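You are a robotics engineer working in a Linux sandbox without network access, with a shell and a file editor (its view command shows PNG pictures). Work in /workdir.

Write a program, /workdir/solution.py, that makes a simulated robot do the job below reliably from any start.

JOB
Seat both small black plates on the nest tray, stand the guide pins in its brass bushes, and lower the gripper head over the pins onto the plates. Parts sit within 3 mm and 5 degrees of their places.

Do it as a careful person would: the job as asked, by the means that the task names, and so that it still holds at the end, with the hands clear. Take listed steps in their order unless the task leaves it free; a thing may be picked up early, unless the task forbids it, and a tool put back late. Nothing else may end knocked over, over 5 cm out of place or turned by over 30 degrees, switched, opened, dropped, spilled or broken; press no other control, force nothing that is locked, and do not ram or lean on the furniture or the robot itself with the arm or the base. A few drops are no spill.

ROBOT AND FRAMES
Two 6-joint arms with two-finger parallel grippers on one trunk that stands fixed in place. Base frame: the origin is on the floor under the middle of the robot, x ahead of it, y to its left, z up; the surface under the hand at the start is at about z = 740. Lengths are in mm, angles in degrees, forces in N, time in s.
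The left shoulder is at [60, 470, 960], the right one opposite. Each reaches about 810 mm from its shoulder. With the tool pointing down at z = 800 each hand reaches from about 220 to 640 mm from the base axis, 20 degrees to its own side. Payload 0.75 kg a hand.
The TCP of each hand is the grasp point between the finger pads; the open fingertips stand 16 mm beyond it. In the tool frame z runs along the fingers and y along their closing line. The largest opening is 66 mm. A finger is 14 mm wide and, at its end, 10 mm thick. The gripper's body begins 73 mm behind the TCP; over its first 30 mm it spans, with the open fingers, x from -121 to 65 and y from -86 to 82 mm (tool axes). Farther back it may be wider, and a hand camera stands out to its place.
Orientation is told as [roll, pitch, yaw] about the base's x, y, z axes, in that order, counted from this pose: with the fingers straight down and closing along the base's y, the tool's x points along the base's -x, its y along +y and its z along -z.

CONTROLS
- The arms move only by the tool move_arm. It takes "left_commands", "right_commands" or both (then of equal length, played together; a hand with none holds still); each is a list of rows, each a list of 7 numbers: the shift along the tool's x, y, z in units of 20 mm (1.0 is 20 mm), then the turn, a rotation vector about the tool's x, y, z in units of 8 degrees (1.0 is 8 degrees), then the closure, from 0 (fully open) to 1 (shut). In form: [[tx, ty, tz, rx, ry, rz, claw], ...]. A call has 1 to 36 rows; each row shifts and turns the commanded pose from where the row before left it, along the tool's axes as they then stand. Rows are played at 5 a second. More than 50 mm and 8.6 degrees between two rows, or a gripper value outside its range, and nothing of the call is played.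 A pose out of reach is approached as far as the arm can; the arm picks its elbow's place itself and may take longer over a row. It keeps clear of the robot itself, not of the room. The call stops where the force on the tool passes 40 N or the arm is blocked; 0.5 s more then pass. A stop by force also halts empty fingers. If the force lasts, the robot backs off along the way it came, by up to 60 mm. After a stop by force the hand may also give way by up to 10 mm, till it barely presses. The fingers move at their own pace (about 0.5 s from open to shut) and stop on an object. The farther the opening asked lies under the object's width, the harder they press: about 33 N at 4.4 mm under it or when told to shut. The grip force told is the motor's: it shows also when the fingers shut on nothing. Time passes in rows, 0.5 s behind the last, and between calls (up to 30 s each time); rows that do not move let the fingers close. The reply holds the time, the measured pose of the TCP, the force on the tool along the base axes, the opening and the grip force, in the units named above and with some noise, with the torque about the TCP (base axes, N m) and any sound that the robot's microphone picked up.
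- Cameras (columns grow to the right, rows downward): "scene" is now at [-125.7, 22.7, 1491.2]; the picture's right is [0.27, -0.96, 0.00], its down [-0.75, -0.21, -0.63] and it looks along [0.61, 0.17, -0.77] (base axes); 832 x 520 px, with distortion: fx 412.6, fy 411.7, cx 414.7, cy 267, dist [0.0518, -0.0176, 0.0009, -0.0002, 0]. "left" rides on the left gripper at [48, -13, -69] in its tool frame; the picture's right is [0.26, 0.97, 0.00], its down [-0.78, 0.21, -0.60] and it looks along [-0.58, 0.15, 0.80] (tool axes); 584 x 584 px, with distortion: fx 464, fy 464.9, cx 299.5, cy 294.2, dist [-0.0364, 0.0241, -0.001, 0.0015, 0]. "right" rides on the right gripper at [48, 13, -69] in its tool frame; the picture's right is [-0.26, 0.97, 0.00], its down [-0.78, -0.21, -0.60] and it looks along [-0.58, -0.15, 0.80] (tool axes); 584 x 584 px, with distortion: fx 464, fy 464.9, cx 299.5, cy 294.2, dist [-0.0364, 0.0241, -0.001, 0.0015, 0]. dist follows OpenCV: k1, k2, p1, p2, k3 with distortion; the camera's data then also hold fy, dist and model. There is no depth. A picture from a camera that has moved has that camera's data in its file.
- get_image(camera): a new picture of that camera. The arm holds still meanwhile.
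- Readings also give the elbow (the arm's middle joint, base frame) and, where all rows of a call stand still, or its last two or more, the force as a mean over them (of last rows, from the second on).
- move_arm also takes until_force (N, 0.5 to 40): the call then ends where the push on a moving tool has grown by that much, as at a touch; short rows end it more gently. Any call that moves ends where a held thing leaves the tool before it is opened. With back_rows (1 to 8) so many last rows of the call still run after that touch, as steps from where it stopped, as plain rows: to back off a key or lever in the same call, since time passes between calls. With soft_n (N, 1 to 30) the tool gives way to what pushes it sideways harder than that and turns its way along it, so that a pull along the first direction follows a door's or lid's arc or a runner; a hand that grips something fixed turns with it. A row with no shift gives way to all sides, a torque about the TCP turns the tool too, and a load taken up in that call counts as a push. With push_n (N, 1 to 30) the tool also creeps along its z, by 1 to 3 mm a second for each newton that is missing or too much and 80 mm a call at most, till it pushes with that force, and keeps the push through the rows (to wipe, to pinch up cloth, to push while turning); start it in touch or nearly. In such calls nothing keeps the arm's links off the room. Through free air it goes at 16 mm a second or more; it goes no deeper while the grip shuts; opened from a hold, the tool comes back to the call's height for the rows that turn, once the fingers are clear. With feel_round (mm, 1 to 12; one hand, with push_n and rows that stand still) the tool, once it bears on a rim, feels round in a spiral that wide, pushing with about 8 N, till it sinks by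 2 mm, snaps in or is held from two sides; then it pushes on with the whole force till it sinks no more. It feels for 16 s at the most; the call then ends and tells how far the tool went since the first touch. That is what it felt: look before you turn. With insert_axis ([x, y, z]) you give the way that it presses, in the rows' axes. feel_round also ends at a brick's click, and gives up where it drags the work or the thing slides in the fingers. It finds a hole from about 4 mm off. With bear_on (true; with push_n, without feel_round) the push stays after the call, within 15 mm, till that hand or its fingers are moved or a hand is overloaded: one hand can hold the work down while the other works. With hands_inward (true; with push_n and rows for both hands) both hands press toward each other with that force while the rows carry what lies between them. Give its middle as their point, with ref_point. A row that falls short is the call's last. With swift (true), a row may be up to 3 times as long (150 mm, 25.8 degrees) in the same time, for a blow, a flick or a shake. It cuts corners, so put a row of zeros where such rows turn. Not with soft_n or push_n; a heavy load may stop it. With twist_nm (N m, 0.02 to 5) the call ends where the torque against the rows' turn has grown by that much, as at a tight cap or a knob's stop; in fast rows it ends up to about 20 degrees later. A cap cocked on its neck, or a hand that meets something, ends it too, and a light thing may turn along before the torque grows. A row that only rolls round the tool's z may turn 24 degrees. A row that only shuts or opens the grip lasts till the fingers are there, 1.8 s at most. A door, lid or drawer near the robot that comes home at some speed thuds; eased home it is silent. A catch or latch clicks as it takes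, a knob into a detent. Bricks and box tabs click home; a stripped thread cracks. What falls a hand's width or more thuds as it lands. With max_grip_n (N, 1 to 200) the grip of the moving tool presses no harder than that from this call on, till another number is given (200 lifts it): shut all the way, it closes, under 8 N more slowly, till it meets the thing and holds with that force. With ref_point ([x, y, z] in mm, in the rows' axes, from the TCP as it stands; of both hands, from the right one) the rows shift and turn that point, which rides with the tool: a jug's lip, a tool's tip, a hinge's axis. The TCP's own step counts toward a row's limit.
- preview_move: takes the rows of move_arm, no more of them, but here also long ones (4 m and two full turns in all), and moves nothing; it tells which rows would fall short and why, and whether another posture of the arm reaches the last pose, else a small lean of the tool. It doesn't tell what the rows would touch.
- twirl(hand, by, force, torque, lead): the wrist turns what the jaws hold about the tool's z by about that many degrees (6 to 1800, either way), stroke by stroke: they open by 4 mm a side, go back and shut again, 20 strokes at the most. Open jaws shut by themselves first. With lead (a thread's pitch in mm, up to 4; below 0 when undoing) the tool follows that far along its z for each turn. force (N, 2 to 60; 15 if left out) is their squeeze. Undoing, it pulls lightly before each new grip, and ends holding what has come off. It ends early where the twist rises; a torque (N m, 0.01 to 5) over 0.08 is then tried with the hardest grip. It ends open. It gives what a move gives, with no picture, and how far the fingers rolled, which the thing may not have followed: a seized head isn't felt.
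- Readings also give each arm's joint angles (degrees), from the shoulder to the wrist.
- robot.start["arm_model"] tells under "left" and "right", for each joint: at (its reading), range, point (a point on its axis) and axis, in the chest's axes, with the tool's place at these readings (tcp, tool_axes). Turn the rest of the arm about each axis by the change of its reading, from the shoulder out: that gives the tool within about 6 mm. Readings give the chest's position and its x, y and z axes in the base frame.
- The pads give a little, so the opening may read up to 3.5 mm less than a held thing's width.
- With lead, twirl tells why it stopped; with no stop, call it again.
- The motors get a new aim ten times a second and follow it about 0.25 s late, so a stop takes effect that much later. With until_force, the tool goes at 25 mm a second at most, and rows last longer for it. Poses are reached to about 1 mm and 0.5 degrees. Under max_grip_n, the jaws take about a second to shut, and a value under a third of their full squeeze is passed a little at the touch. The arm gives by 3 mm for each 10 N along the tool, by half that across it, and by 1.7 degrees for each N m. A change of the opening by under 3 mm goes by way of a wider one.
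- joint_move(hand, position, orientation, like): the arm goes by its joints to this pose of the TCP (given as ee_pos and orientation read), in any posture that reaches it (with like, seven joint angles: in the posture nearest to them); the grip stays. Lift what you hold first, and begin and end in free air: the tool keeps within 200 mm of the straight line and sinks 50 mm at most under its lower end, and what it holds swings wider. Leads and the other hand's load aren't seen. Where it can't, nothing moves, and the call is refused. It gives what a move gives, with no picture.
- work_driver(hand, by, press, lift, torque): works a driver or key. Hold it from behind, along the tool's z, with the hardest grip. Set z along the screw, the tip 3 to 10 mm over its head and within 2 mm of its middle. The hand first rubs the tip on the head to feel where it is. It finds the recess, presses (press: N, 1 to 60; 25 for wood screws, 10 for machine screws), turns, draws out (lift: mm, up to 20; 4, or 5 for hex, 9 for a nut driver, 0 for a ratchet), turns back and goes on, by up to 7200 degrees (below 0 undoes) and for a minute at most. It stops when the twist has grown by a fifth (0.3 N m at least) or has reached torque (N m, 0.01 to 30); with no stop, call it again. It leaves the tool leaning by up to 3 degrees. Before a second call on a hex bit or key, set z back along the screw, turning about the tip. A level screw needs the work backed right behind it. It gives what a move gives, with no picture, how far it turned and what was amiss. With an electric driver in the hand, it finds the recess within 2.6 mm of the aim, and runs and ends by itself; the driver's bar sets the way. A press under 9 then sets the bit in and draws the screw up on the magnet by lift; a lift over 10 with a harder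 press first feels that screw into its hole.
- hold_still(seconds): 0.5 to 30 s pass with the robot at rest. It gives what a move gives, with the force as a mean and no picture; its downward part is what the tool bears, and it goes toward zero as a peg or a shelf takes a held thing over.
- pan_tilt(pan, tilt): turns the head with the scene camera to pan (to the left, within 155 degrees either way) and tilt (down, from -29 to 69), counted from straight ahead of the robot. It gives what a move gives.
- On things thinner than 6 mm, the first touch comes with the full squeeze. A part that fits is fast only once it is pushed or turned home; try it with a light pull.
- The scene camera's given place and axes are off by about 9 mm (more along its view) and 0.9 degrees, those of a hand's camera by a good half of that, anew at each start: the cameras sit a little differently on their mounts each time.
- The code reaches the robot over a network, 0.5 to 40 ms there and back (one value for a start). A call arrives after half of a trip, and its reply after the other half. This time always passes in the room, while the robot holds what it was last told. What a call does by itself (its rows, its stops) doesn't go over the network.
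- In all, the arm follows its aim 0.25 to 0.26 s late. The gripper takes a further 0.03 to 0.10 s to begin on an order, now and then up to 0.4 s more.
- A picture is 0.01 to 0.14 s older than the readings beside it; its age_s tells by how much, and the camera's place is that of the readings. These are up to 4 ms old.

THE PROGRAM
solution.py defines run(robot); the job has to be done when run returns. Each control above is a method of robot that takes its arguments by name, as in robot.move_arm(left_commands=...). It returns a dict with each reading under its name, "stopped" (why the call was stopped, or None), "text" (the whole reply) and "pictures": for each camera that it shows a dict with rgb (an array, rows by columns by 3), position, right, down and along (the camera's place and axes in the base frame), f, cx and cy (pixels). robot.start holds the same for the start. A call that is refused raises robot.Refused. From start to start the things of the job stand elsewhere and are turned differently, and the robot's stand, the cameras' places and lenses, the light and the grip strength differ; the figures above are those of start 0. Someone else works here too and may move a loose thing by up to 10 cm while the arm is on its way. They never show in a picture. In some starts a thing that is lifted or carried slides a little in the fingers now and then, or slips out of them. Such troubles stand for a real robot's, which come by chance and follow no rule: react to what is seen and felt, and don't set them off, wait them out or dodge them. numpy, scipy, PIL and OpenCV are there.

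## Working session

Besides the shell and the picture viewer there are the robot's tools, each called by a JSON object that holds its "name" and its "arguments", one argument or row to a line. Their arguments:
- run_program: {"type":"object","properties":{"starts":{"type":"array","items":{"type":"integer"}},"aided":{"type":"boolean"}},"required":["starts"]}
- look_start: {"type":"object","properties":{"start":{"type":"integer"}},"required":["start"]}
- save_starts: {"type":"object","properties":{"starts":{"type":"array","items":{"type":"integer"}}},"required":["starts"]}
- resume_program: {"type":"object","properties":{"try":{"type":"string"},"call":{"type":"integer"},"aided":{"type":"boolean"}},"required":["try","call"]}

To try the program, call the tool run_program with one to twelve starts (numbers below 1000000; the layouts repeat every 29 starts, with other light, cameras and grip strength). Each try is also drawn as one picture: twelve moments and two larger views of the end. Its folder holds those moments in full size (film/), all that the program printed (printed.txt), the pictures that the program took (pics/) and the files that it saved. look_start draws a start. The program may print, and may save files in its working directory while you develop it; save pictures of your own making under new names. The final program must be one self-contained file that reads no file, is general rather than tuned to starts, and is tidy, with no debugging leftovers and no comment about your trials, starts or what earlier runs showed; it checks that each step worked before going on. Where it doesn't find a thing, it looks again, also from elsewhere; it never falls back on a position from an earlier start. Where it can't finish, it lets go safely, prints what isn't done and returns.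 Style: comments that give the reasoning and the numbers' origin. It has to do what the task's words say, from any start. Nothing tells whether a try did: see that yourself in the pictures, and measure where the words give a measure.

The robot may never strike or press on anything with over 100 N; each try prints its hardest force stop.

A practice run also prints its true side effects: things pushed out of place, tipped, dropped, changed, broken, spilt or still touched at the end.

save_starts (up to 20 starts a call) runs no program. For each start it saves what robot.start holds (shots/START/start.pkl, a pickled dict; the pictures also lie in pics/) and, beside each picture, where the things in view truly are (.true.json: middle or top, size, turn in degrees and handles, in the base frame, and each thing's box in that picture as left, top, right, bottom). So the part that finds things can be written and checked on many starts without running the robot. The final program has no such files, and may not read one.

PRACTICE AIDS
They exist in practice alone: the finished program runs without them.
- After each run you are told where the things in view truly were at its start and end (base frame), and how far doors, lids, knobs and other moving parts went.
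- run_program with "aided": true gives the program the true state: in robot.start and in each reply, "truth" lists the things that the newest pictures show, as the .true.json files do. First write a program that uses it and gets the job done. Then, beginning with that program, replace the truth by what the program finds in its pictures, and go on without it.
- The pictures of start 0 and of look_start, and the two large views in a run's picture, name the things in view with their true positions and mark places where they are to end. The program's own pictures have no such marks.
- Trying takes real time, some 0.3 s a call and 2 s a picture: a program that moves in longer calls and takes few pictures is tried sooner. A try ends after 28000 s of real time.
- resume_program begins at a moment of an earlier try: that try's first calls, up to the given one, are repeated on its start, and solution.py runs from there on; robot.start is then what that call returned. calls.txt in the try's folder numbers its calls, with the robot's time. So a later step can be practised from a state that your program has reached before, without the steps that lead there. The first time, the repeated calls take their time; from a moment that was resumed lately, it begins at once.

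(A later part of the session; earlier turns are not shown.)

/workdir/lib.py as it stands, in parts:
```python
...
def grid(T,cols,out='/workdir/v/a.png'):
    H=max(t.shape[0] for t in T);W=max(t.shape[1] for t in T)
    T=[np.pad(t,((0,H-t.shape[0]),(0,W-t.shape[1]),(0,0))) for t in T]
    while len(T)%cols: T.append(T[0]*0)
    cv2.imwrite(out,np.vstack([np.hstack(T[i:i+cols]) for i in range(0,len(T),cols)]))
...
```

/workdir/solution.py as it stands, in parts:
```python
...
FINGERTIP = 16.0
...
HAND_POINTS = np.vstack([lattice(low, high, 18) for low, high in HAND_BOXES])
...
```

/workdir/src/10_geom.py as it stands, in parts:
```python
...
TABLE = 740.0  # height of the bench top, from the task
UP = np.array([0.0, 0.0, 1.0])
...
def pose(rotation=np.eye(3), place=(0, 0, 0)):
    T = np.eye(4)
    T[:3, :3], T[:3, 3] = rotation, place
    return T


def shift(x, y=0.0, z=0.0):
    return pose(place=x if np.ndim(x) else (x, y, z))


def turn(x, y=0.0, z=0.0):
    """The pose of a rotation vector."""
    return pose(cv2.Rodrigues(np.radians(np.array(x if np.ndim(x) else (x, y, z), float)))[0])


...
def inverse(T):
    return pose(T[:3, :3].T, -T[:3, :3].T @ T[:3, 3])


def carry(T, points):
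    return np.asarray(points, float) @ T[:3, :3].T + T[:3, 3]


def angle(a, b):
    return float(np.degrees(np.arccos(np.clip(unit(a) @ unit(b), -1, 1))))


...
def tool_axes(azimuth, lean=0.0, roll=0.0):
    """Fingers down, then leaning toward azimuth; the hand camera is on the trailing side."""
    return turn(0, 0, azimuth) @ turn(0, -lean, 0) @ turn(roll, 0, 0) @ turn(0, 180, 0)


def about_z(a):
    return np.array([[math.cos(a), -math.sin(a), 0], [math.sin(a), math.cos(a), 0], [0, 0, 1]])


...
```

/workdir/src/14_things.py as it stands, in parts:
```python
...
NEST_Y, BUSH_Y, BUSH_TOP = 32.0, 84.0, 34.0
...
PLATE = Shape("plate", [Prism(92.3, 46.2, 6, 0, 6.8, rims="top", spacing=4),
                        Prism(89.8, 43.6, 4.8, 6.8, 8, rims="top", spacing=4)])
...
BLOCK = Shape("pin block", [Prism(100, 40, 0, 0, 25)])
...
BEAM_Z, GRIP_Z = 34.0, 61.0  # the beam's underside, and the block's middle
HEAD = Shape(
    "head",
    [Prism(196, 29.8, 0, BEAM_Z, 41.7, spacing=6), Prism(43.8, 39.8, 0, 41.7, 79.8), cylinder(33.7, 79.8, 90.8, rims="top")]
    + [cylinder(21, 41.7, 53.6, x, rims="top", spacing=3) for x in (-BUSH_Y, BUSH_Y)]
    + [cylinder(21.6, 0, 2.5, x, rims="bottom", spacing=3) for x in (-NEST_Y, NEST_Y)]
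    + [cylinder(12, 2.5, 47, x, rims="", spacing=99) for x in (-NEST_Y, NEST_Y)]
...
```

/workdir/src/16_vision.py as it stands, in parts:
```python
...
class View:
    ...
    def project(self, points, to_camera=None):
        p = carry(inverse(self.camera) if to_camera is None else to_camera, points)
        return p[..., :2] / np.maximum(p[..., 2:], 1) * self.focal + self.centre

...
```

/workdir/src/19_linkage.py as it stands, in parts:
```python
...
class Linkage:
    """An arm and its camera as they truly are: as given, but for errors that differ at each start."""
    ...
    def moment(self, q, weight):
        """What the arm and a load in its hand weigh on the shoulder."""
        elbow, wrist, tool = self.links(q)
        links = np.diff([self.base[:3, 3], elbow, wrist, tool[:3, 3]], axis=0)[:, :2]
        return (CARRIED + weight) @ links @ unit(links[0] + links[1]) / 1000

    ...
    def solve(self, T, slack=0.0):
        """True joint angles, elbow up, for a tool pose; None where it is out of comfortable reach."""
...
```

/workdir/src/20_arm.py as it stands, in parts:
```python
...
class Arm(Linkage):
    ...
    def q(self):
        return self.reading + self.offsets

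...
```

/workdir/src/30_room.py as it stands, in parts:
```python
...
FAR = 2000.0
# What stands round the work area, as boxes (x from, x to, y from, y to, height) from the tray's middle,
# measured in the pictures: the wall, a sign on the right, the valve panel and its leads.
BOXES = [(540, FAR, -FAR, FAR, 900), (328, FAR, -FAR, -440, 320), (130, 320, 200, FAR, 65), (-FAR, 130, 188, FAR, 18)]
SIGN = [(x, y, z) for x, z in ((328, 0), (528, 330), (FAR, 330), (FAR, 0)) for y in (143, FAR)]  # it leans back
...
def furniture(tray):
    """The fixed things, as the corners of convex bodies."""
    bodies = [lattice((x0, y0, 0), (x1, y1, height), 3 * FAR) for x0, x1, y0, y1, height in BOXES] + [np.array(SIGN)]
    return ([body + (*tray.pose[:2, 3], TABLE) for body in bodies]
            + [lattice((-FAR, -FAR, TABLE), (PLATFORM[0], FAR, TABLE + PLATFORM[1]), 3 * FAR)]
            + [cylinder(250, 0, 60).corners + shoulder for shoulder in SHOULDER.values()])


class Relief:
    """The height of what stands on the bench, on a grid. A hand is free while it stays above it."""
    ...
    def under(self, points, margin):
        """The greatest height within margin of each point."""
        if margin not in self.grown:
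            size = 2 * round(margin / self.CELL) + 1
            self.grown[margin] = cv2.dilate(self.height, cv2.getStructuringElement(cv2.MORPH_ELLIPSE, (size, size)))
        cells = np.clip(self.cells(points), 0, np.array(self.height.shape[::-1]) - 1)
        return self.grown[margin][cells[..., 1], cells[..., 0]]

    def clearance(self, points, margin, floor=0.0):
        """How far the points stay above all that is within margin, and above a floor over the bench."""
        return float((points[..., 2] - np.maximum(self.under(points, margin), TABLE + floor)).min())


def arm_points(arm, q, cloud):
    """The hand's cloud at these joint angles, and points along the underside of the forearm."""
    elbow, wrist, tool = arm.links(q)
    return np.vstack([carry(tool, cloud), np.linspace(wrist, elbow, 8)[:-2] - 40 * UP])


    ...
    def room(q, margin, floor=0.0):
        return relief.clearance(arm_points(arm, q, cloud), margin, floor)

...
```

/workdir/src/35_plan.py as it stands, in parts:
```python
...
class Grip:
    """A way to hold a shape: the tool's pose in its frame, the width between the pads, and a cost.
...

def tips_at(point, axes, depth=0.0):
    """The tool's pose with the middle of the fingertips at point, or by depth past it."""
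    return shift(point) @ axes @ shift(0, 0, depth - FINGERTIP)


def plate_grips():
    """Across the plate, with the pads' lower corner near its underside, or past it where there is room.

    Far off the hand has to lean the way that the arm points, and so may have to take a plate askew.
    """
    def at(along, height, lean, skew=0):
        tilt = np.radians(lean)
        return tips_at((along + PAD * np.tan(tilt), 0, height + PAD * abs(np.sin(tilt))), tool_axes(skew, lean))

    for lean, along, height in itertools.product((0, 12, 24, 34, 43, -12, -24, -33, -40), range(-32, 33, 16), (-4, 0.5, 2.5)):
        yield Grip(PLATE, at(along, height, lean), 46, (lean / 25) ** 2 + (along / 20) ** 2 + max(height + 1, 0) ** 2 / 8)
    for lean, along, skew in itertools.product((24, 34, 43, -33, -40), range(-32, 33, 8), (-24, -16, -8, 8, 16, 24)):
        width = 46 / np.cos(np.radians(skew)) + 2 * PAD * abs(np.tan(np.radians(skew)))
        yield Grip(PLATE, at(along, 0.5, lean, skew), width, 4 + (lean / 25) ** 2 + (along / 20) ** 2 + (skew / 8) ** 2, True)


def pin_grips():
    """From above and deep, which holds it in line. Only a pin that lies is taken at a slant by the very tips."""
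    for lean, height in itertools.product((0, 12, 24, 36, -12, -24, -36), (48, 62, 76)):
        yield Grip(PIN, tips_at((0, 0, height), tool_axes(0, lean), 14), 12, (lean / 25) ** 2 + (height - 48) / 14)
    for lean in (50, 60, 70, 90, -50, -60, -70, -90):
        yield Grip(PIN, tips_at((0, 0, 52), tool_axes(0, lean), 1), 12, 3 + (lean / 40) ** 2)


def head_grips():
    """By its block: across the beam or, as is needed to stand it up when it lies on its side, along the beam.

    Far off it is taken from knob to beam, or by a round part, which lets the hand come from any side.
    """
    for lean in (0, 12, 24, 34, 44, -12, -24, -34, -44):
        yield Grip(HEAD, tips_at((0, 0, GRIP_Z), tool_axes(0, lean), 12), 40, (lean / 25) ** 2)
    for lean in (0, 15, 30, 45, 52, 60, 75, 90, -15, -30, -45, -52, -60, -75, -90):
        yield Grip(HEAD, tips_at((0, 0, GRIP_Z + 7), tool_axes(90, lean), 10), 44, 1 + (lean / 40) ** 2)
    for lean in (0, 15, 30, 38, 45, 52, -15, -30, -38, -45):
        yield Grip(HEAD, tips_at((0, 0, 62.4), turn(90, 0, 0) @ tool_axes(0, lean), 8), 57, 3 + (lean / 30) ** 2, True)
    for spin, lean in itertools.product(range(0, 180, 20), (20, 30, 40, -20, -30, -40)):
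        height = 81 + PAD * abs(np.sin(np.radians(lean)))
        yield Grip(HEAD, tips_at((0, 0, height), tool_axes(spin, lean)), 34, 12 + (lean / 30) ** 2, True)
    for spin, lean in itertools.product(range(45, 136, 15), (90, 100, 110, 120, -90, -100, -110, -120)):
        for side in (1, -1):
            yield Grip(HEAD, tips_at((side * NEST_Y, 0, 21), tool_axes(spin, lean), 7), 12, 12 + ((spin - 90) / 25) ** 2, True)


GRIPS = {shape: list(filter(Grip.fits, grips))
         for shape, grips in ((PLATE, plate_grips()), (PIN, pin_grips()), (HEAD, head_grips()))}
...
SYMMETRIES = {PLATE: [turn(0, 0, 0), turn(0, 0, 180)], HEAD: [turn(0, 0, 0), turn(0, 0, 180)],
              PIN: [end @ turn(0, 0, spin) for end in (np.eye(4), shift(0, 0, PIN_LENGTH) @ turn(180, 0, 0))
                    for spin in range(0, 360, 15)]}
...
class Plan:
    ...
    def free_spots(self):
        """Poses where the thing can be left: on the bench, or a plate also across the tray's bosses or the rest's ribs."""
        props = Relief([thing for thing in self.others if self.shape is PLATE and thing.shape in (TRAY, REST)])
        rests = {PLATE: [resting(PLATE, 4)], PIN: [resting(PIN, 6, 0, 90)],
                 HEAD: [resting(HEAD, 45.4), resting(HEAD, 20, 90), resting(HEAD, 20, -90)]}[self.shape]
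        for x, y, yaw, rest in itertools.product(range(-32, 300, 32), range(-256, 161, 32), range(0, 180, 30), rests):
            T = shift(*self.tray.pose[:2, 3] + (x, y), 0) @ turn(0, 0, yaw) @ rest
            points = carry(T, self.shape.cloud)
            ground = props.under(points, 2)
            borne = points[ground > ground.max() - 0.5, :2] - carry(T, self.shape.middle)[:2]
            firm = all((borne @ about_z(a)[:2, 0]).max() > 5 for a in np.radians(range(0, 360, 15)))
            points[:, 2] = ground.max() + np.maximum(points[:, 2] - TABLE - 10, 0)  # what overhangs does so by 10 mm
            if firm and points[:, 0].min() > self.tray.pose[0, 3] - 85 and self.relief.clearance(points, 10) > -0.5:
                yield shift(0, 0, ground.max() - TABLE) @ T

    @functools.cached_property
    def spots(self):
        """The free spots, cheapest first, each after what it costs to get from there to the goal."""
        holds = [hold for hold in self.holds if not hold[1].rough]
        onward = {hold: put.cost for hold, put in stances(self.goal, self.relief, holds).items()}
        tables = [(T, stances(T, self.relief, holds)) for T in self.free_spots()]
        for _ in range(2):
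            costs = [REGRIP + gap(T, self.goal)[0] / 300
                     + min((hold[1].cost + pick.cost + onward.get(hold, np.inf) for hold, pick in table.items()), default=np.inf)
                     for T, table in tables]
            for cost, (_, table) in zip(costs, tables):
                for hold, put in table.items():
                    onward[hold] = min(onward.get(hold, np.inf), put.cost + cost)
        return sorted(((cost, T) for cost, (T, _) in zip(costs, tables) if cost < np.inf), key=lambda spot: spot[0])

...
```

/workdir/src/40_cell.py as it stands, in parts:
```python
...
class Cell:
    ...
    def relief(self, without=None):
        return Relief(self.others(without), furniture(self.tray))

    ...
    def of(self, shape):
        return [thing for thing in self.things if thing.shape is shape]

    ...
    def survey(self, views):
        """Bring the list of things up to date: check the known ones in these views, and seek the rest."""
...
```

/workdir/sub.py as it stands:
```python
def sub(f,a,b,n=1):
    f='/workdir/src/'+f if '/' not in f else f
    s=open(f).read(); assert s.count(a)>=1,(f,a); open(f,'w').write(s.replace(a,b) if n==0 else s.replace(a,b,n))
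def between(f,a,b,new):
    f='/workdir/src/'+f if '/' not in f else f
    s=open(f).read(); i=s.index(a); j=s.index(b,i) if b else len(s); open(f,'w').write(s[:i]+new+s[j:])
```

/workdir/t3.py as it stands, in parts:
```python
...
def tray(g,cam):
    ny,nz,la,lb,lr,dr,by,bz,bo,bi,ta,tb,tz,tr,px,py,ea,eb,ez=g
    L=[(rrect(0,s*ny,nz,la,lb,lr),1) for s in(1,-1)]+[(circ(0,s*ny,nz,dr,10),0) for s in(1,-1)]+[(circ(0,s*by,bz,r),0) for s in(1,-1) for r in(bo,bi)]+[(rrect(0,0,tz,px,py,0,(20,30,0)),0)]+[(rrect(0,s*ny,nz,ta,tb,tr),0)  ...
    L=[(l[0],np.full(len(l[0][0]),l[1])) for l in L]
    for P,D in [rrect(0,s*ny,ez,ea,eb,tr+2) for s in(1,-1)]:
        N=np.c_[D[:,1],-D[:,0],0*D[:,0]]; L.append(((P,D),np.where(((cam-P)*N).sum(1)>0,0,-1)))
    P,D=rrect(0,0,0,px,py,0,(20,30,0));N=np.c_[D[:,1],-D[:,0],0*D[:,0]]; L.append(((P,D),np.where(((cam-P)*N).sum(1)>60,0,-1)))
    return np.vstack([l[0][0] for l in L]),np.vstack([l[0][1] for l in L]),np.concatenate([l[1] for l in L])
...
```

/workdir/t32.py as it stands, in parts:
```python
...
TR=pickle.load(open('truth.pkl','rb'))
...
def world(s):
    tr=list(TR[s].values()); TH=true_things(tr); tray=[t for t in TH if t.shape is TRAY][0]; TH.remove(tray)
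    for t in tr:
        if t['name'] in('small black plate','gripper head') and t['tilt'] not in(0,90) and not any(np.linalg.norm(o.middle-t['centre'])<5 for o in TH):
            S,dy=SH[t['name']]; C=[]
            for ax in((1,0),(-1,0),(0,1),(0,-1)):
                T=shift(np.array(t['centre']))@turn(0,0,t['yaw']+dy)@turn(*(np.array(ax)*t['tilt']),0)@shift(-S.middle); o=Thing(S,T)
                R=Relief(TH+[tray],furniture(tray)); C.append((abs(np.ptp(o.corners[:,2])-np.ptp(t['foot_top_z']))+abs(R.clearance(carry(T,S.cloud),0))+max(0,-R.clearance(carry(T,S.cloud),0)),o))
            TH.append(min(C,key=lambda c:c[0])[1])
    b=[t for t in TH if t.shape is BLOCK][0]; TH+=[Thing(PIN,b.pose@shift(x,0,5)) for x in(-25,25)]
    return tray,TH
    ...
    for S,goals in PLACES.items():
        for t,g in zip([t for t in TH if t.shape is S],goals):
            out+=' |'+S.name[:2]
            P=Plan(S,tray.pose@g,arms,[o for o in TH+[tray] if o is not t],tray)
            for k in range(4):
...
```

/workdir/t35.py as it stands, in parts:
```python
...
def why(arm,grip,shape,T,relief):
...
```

View /workdir/v/a.png

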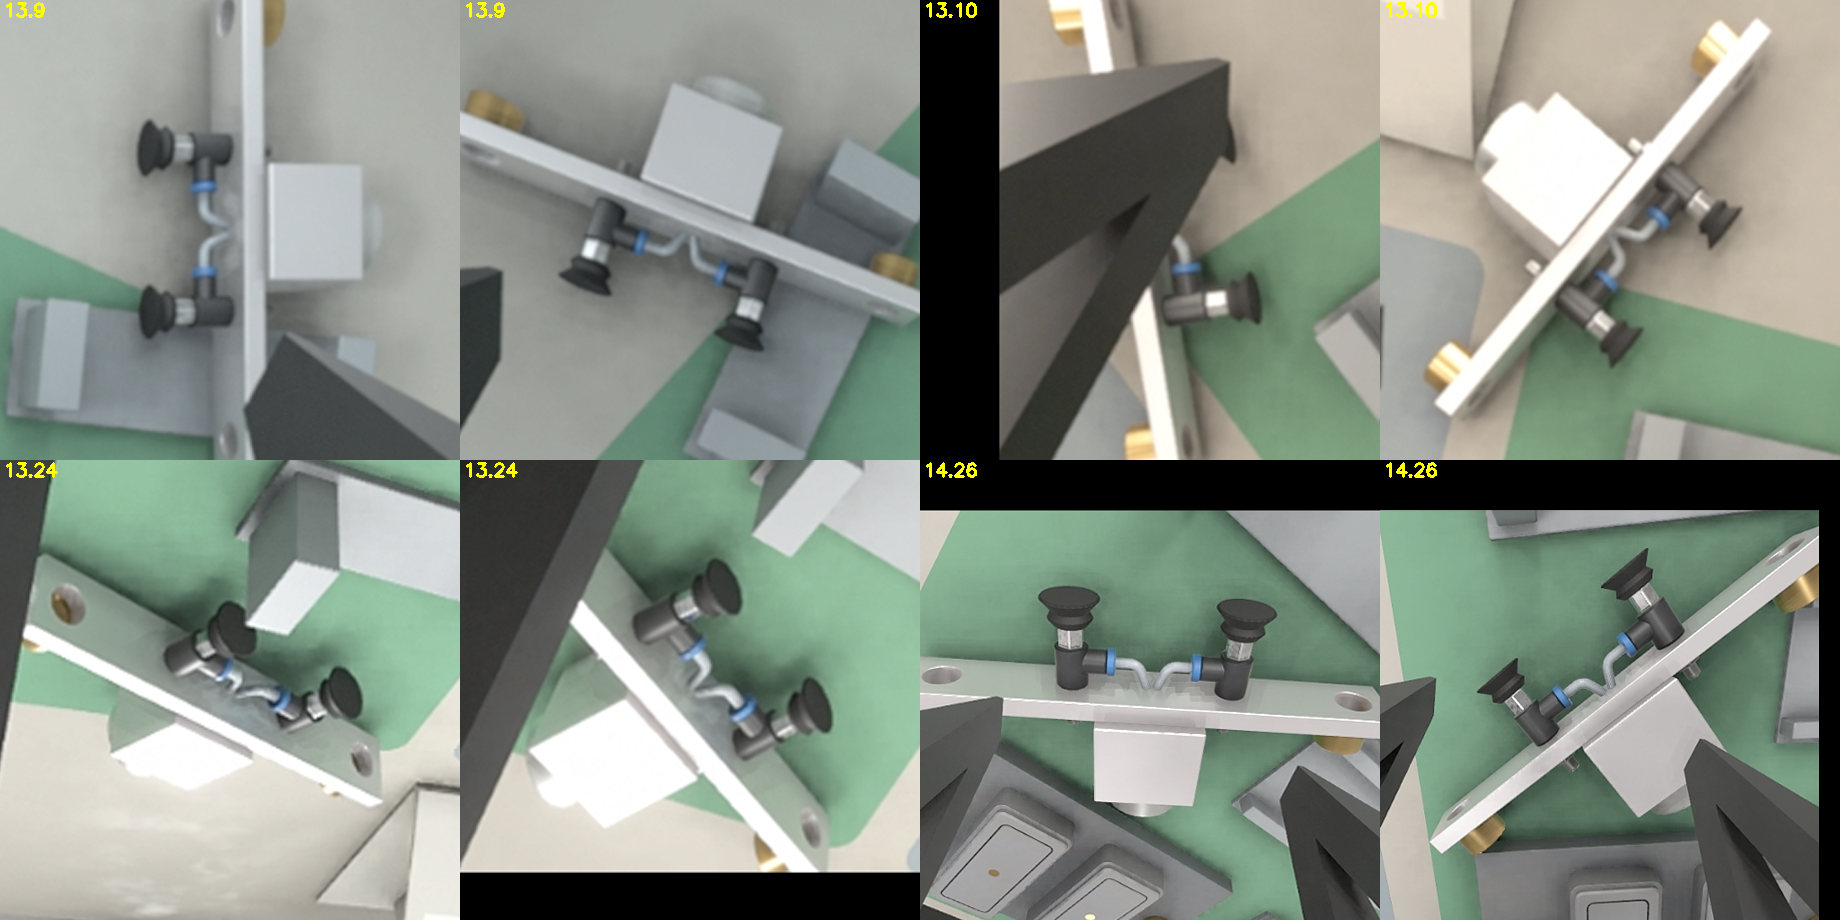

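```bash
cd /workdir && python3 - <<'E'
from sub import *
between('35_plan.py','def tips_at','def pin_grips','''def tips_at(point, axes, depth=0.0):
    """The tool's pose with the middle of the fingertips at point, or by depth past it."""
    return shift(point) @ axes @ shift(0, 0, depth - FINGERTIP)


def tips_down_to(along, height, lean, skew=0):
    """The same for a hand that leans along x, with the pads' lower corner at a height."""
    tilt = np.radians(lean)
    return tips_at((along + PAD * np.tan(tilt), 0, height + PAD * abs(np.sin(tilt))), tool_axes(skew, lean))


def askew(width, skew):
    """The opening that it takes to hold something of this width at an angle."""
    return width / np.cos(np.radians(skew)) + 2 * PAD * abs(np.tan(np.radians(skew)))


def plate_grips():
    """Across the plate, down to its underside, or past that where there is room.

    Far off the hand has to lean the way that the arm points, and so may have to take a plate askew.
    """
    for lean, along, height in itertools.product((0, 12, 24, 34, 43, -12, -24, -33, -40), range(-32, 33, 16), (-4, 0.5, 2.5)):
        yield Grip(PLATE, tips_down_to(along, height, lean), 46, (lean / 25) ** 2 + (along / 20) ** 2 + max(height + 1, 0) ** 2 / 8)
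    for lean, along, skew in itertools.product((24, 34, 43, -33, -40), range(-32, 33, 8), (-24, -16, -8, 8, 16, 24)):
        cost = 4 + (lean / 25) ** 2 + (along / 20) ** 2 + (skew / 8) ** 2
        yield Grip(PLATE, tips_down_to(along, 0.5, lean, skew), askew(46, skew), cost, True)


''')
between('35_plan.py','    Far off it is taken from knob','GRIPS = {','''    Far off it is taken by its knob, from any side. If it lies there, the hand leans along the beam and
    takes it from knob to beam, above the hoses, or at worst by the beam alone.
    """
    for lean in (0, 12, 24, 34, 44, -12, -24, -34, -44):
        yield Grip(HEAD, tips_at((0, 0, GRIP_Z), tool_axes(0, lean), 12), 40, (lean / 25) ** 2)
    for lean in (0, 15, 30, 45, 52, 60, 75, 90, -15, -30, -45, -52, -60, -75, -90):
        yield Grip(HEAD, tips_at((0, 0, GRIP_Z + 7), tool_axes(90, lean), 10), 44, 1 + (lean / 40) ** 2)
    for spin, lean in itertools.product(range(0, 180, 20), (20, 30, 40, -20, -30, -40)):
        yield Grip(HEAD, turn(0, 0, spin) @ tips_down_to(-3 * np.sign(lean), 82, lean), 34, 12 + (lean / 30) ** 2, True)
    for side, lean in itertools.product((turn(90, 0, 0), turn(-90, 0, 0)), (0, 15, 30, 38, 45, 50, -15, -30, -38, -45)):
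        yield Grip(HEAD, shift(0, 0, 62.4) @ side @ tips_down_to(0, 3, lean), 57, 3 + (lean / 30) ** 2, True)
        for along, skew, height in itertools.product((46, 52, 58), (-24, -16, -8, 0, 8, 16, 24), (-4, 2)):
            T = shift(0, 0, 37.8) @ side @ tips_down_to(-along * np.sign(lean or 1), height, lean, skew)
            yield Grip(HEAD, T, askew(8, skew), 4 + along / 3 + height / 2 + (lean / 30) ** 2 + (skew / 12) ** 2, True)


''')
between('35_plan.py','            points = carry(T, self.shape.cloud)\n            ground','    @functools.cached_property','''            rim, points = carry(T, self.shape.points), carry(T, self.shape.cloud)
            ground = props.under(rim, 0)
            borne = rim[ground > ground.max() - 0.5] - carry(T, self.shape.middle)
            firm = ground.max() == TABLE or all((borne @ about_z(a)[:, 0]).max() > 13 for a in np.arange(0, 6.3, 0.2))
            points[:, 2] = ground.max() + np.maximum(points[:, 2] - TABLE - 10, 0)  # what overhangs does so by 10 mm
            if firm and points[:, 0].min() > self.tray.pose[0, 3] - 85 and self.relief.clearance(points, 10) > -0.5:
                yield shift(0, 0, ground.max() - TABLE) @ T

''')
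sub('35_plan.py','''        holds = [hold for hold in self.holds if not hold[1].rough]
''','''        holds = [hold for hold in self.holds if not hold[1].rough][::3 if self.shape is PLATE else 1]  # enough to judge by
''')
sub('35_plan.py','range(-32, 33, 16), (-4, 0.5, 2.5))','range(-32, 33, 16), (0.5, -4, 2.5))')
E
python3 t35.py 9.h.0 10.h.0 28.h.0; python3 - <<'E'
from lib import *
from collections import Counter
print(Counter(round(g.width) for g in GRIPS[HEAD]),Counter(round(g.width) for g in GRIPS[PLATE]))
E
```

```text
{'plate': 377, 'pin': 29, 'head': 400}
9.h.0 [710. 132. 760.] [  23.32 -114.64 -114.64] tray [365. 190. 757.]
   left d=733 pick {'flat': 438, 'reach0': 356, 'body34': 5, 'ok34': 1} put {'ok40': 18, 'ok44': 15, 'reach1': 8, 'flat': 652, 'body44': 3, 'ok34': 94, 'reach0': 10}
      ['l g13.8 lean50 c8.1']
   right d=886 pick {'flat': 438, 'reach0': 362} put {'reach0': 147, 'flat': 652, 'reach2': 1}
      []
10.h.0 [696. 201. 760.] [ 88.31 -20.39 -20.39] tray [365.  90. 757.]
   left d=691 pick {'flat': 438, 'reach0': 277, 'ok15': 6, 'ok12': 10, 'ok10': 12, 'body12': 6, 'body10': 29, 'body8': 15, 'ok8': 5, 'ok57': 2} put {'ok40': 14, 'reach1': 17, 'reach0': 20, 'ok44': 13, 'flat': 652, 'body44': 3, 'ok34': 81}
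      ['l g4.6 lean38 c6.5', 'l g4.0 lean30 c7.5', 'l g20.0 lean15 c6.0', 'l g19.6 lean15 c6.5']
   right d=925 pick {'flat': 438, 'reach0': 362} put {'reach0': 100, 'ok40': 5, 'body40': 1, 'reach2': 4, 'ok44': 3, 'flat': 652, 'body44': 3, 'ok34': 32}
      []
28.h.0 [708. 197. 760.] [ 87.28 -25.85 -25.85] tray [365.  90. 757.]
   left d=703 pick {'flat': 438, 'reach0': 290, 'ok8': 4, 'ok15': 2, 'body12': 3, 'body10': 30, 'body8': 20, 'body57': 2, 'reach2': 4, 'reach3': 1, 'reach1': 2, 'ok10': 2, 'ok12': 1, 'ok57': 1} put {'ok40': 14, 'reach1': 17, 'reach0': 20, 'ok44': 13, 'flat': 652, 'body44': 3, 'ok34': 81}
      ['l g4.6 lean38 c7.3', 'l g22.0 lean15 c11.3', 'l g21.6 lean15 c12.1', 'l g25.0 lean15 c8.9']
   right d=930 pick {'flat': 438, 'reach0': 362} put {'reach0': 100, 'ok40': 6, 'reach2': 4, 'ok44': 3, 'flat': 652, 'body44': 3, 'ok34': 32}
      []
Counter({10: 140, 8: 92, 34: 54, 13: 48, 15: 26, 57: 16, 44: 15, 40: 9}) Counter({46: 135, 52: 90, 49: 90, 57: 62})
```

```bash
cd /workdir && python3 - <<'E'
from t32 import *
import builtins; builtins.note=lambda *a:0
for s in (9,10,11,24,26,28):
    tray,TH=world(s); h=[t for t in TH if t.shape is HEAD][0]; out=[s,h.pose[:3,2],[t for t in TR[s].values() if t['name']=='gripper head'][0]]
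    if s in(9,10,24,26):
        cell,V,tr=survey('13.%d'%s); cell.survey(V); out+=[cell.of(HEAD)[0].pose[:3,2]]
    print(*out)
T=[]
for s in (28,):
  for c in('left','scene'): T.append(cv2.imread(f'shots/{s}/pics/000_{c}.png'))
grid(T,2)
E
```

```text
{'plate': 377, 'pin': 29, 'head': 400}
9 [-0.39  0.92  0.  ] {'name': 'gripper head', 'centre': [710.0, 132.0, 760.0], 'size': [196.0, 40.0, 91.0], 'yaw': -157.0, 'tilt': 90, 'foot_top_z': [740.0, 780.0], 'box': [39, 306, 139, 428]} [ 0.39 -0.92  0.01]
10 [-0.44 -0.9   0.  ] {'name': 'gripper head', 'centre': [696.0, 201.0, 760.0], 'size': [196.0, 40.0, 91.0], 'yaw': -26.0, 'tilt': 90, 'foot_top_z': [740.0, 780.0], 'box': [262, 350, 380, 462]} [0.44 0.9  0.  ]
11 [-0.53  0.85  0.  ] {'name': 'gripper head', 'centre': [478.0, 321.0, 760.0], 'size': [196.0, 40.0, 91.0], 'yaw': -148.0, 'tilt': 90, 'foot_top_z': [740.0, 780.0], 'box': [237, 85, 354, 293]}
24 [-0.85  0.53  0.  ] {'name': 'gripper head', 'centre': [562.0, 157.0, 760.0], 'size': [196.0, 40.0, 91.0], 'yaw': -122.0, 'tilt': 90, 'foot_top_z': [740.0, 780.0], 'box': [-3, 82, 218, 263]} [ 0.85 -0.52 -0.  ]
26 [0.81 0.59 0.  ] {'name': 'gripper head', 'centre': [440.0, 68.0, 760.0], 'size': [196.0, 40.0, 91.0], 'yaw': 126.0, 'tilt': 90, 'foot_top_z': [740.0, 780.0], 'box': [164, 134, 391, 263]} [-0.81 -0.59  0.01]
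28 [-0.54 -0.84  0.  ] {'name': 'gripper head', 'centre': [708.0, 197.0, 760.0], 'size': [196.0, 40.0, 91.0], 'yaw': -33.0, 'tilt': 90, 'foot_top_z': [740.0, 780.0], 'box': [173, 382, 309, 479]}
```

```bash
cd /workdir && python3 - <<'E'
from sub import *
sub('/workdir/t32.py',"    b=[t for t in TH if t.shape is BLOCK][0];","""    for t in TH:
        if t.shape is HEAD and s in(9,10,24,26,28): t.pose=t.pose@shift(HEAD.middle)@turn(180,0,0)@shift(-HEAD.middle)
    b=[t for t in TH if t.shape is BLOCK][0];""")
sub('/workdir/t32.py',"        for t,g in zip([t for t in TH if t.shape is S],goals):\n","        for t,g in zip([t for t in TH if t.shape is S],goals):\n            if os.environ.get('H') and S is not HEAD: t.pose=tray.pose@g; continue\n")
E
python3 t35.py 9.h.0 10.h.0 28.h.0 | grep -v right; (H=1 python3 t32.py 9 10 11 > v/o1.txt &  H=1 python3 t32.py 24 26 28 > v/o2.txt; wait); cat v/o1.txt v/o2.txt
```

```text
{'plate': 377, 'pin': 29, 'head': 400}
9.h.0 [710. 132. 760.] [ -23.32  114.64 -114.64] tray [365. 190. 757.]
   left d=733 pick {'flat': 438, 'reach0': 362} put {'ok40': 18, 'ok44': 15, 'reach1': 8, 'flat': 652, 'body44': 3, 'ok34': 94, 'reach0': 10}
      []
      []
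10.h.0 [696. 201. 760.] [-88.31  20.39 -20.39] tray [365.  90. 757.]
   left d=691 pick {'flat': 438, 'reach0': 274, 'ok8': 6, 'ok12': 13, 'ok10': 20, 'body57': 2, 'body10': 21, 'body8': 9, 'ok15': 6, 'body12': 3, 'reach2': 4, 'reach3': 3, 'reach1': 1} put {'ok40': 14, 'reach1': 17, 'reach0': 20, 'ok44': 13, 'flat': 652, 'body44': 3, 'ok34': 81}
      ['l g20.8 lean30 c2.0', 'l g21.8 lean30 c2.2', 'l g19.6 lean15 c4.7', 'l g22.8 lean30 c1.7']
      []
28.h.0 [708. 197. 760.] [-87.28  25.85 -25.85] tray [365.  90. 757.]
   left d=703 pick {'flat': 438, 'reach0': 284, 'reach3': 7, 'ok10': 7, 'ok8': 4, 'ok12': 1, 'body10': 31, 'body8': 20, 'body57': 3, 'ok15': 2, 'body12': 3} put {'ok40': 14, 'reach1': 17, 'reach0': 20, 'ok44': 13, 'flat': 652, 'body44': 3, 'ok34': 81}
      ['l g21.8 lean30 c4.5', 'l g22.0 lean15 c7.9', 'l g21.6 lean15 c8.4', 'l g21.6 lean15 c9.6']
      []
{'plate': 377, 'pin': 29, 'head': 400}
9 |he FAIL 0
10 |he FAIL 7
11 |he l12[128 128  20](w57 g3+0) l2 7
{'plate': 377, 'pin': 29, 'head': 400}
24 |he l33[288  96  20](w10 g20+3) l3 7
26 |he r14[ 128 -256   45](w44 g3+3) r0 8
28 |he FAIL 4
```

```bash
cd /workdir && python3 - <<'E'
from sub import *
sub('35_plan.py','''        for along, skew, height in itertools.product((46, 52, 58), (-24, -16, -8, 0, 8, 16, 24), (-4, 2)):
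            T = shift(0, 0, 37.8) @ side @ tips_down_to(-along * np.sign(lean or 1), height, lean, skew)
            yield Grip(HEAD, T, askew(8, skew), 4 + along / 3 + height / 2 + (lean / 30) ** 2 + (skew / 12) ** 2, True)
''','''        for skew in (-24, -16, -8, 0, 8, 16, 24):
            T = shift(0, 0, 43.8) @ side @ tips_down_to(-(BUSH_Y - 5) * np.sign(lean or 1), -11, lean, skew)
            yield Grip(HEAD, T, askew(20, skew), 25 + (lean / 30) ** 2 + (skew / 12) ** 2, True)
''')
sub('35_plan.py','''    for spin, lean in itertools.product(range(0, 180, 20)''','''    for lean in (105, 120, 130, -105, -120, -130):
        yield Grip(HEAD, tips_at((0, 0, GRIP_Z + 7), tool_axes(90, lean), 2), 44, (lean / 45) ** 2, True)
    for spin, lean in itertools.product(range(0, 180, 20)''')
sub('35_plan.py','or at worst by the beam alone','or at worst by a bush')
E
cat > t37.py <<'E'
from t35 import *
arm=Linkage('left')
for s in map(int,sys.argv[2:]):
    tray,TH=world(s); t=[t for t in TH if t.shape is HEAD][0]; R=Relief([o for o in TH+[tray] if o is not t],furniture(tray))
    for g in GRIPS[HEAD]:
        for m in SYMMETRIES[HEAD]:
            w=why(arm,g,HEAD,t.pose@m,R)
            if w not in('flat','reach0') and (sys.argv[1]=='a' or round(g.width)==int(sys.argv[1])):
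                tool=t.pose@m@g.pose; q=arm.solve(tool); P=np.vstack([arm_points(arm,q,HAND_POINTS),carry(tool@shift(0,0,-g.approach),HAND_POINTS)]); c=P[:,2]-R.under(P,8); i=c.argmin()
                print(s,w,'lean %.0f'%angle(tool[:3,2],-UP),q.round(),'%.0f'%c[i],(P[i]-tray.pose[:3,3]).round(),carry(inverse(tool),P[i]).round(),'%.2f'%arm.moment(q,.44))
E
python3 t37.py 57 10 28; python3 t37.py a 9; python3 t37.py 44 24
```

```text
{'plate': 377, 'pin': 29, 'head': 175}
10 body57 lean 30 [21. 66. 39.  4. 46. -7.] -8 [269. 191.  57.] [ 67.  28. -58.] 1.31
10 body57 lean 38 [ 21.  60.  53.   7.  29. -10.] -20 [268. 192.  45.] [ 67.  28. -58.] 1.29
10 reach2 lean 38 [ 21.  60.  53.   7.  29. 170.] -24 [211. 224.  41.] [-121.  -32.  -95.] 1.29
10 reach1 lean 45 [ 20.  58.  62.  15.  16. 162.] -44 [212. 224.  21.] [-121.  -32.  -95.] 1.27
28 body57 lean 38 [ 19.  65.  43.  15.  36. -23.] -20 [290. 195.  45.] [ 67.  28. -58.] 1.32
28 body57 lean 38 [ 19.  65.  43.  15.  36. 157.] -24 [237. 234.  41.] [-121.  -32.  -95.] 1.32
28 body57 lean 45 [ 19.  62.  53.  27.  23. 145.] -44 [238. 233.  21.] [-121.  -32.  -95.] 1.30
{'plate': 377, 'pin': 29, 'head': 175}
{'plate': 377, 'pin': 29, 'head': 175}
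24 ok44 lean 15 [32. 56. 57.  0. 53. -0.] 72 [181.  25.  72.] [ 67. -28. -58.] 1.21
```

```bash
cd /workdir && cat > t38.py <<'E'
from lib import *
def box(im,v,lo,hi,col,M):
    C=np.array(list(itertools.product(*zip(lo,hi))),float)+p
    for a,b in itertools.combinations(C,2):
        if (a!=b).sum()==1:
            P=np.linspace(a,b,40); ok=carry(inverse(v.camera),P)[:,2]>20
            for u in (v.project(P)@M[:,:2].T+M[:,2])[ok]:
                if abs(u).max()<2000: cv2.circle(im,tuple(u.astype(int)),1,col,-1)
T=[]
B=eval(sys.argv[1])
for n,i in(('13.12',12),('13.10',13),('14.25',23),('14.25',7)):
    cell,V,tr=survey(n); p=cell.tray.pose[:3,3]; v=V[i]
    c=v.project(p+(225,225,30)); s=np.linalg.norm(v.camera[:3,3]-p-(225,225,30))/464*2.2
    M=np.array([[s,0,230-s*c[0]],[0,s,170-s*c[1]]]); im=cv2.warpAffine(v.rgb[...,::-1],M,(460,340),flags=cv2.INTER_CUBIC); im=(255*(im/255.)**.7).astype('u1')
    for (lo,hi),col in zip(B,((0,0,255),(0,255,255),(255,0,255))): box(im,v,lo,hi,col,M)
    T.append(im)
grid(T,2)
E
python3 t38.py "[((150,210,0),(300,500,10)),((160,220,10),(205,500,55)),((240,220,10),(285,500,55))]"
```

```text
(no output)
```

View /workdir/v/a.png

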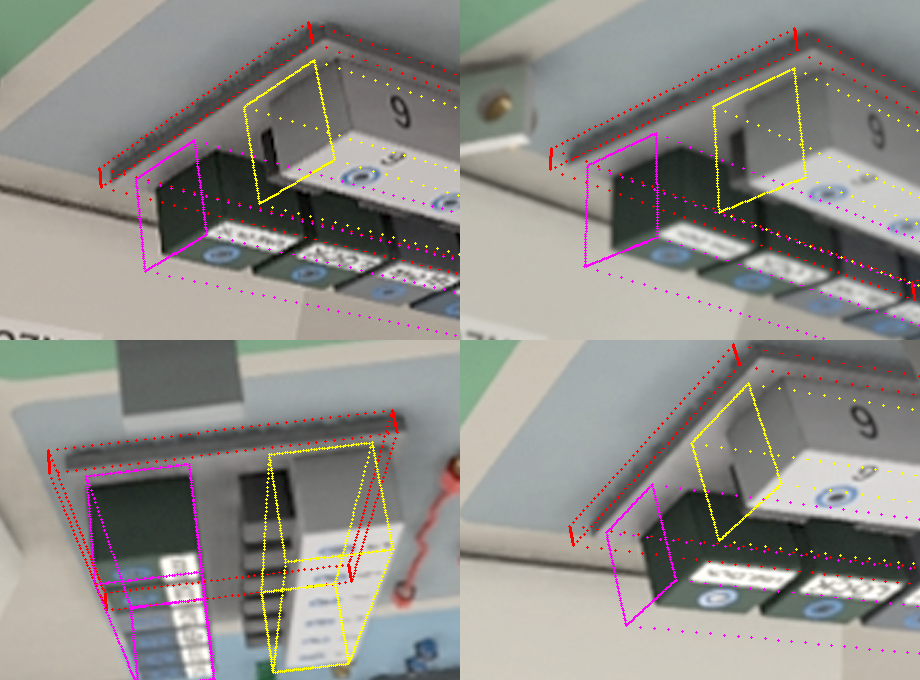

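```bash
cd /workdir && python3 - <<'E'
from sub import *
sub('30_room.py',"(130, 320, 200, FAR, 65), (-FAR, 130, 188, FAR, 18)]","(144, 290, 224, FAR, 53), (130, 300, 206, FAR, 13),\n         (-FAR, 130, 188, FAR, 18)]")
sub('30_room.py',"the valve panel and its leads","the valves, their base and their leads")
E
python3 t37.py 57 10 28;  (H=1 python3 t32.py 10 11 > v/o1.txt &  H=1 python3 t32.py 24 28 > v/o2.txt; wait); cat v/o1.txt v/o2.txt
```

```text
{'plate': 377, 'pin': 29, 'head': 175}
10 fingers57 lean 30 [21. 66. 39.  4. 46. -7.] 49 [244.  76.  91.] [ 26. -86. -73.] 1.31
10 fingers57 lean 38 [ 21.  60.  53.   7.  29. -10.] 39 [299. 222.  92.] [ 26.  69. -86.] 1.29
10 reach2 lean 38 [ 21.  60.  53.   7.  29. 170.] -12 [211. 224.  41.] [-121.  -32.  -95.] 1.29
10 reach1 lean 45 [ 20.  58.  62.  15.  16. 162.] -32 [212. 224.  21.] [-121.  -32.  -95.] 1.27
28 fingers57 lean 38 [ 19.  65.  43.  15.  36. -23.] 23 [375. 209. 114.] [-26.  86. -73.] 1.32
28 body57 lean 38 [ 19.  65.  43.  15.  36. 157.] -12 [237. 234.  41.] [-121.  -32.  -95.] 1.32
28 body57 lean 45 [ 19.  62.  53.  27.  23. 145.] -32 [238. 233.  21.] [-121.  -32.  -95.] 1.30
{'plate': 377, 'pin': 29, 'head': 175}
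10 |he l39[160 128  20](w20 g25+2) l5 7
11 |he l10(w44 g3+7) 0
{'plate': 377, 'pin': 29, 'head': 175}
24 |he l26[256 128  20](w44 g5+2) l11[256 128  45](w44 g3+1) l0 7
28 |he l41[160 128  20](w22 g26+3) l5 7
```

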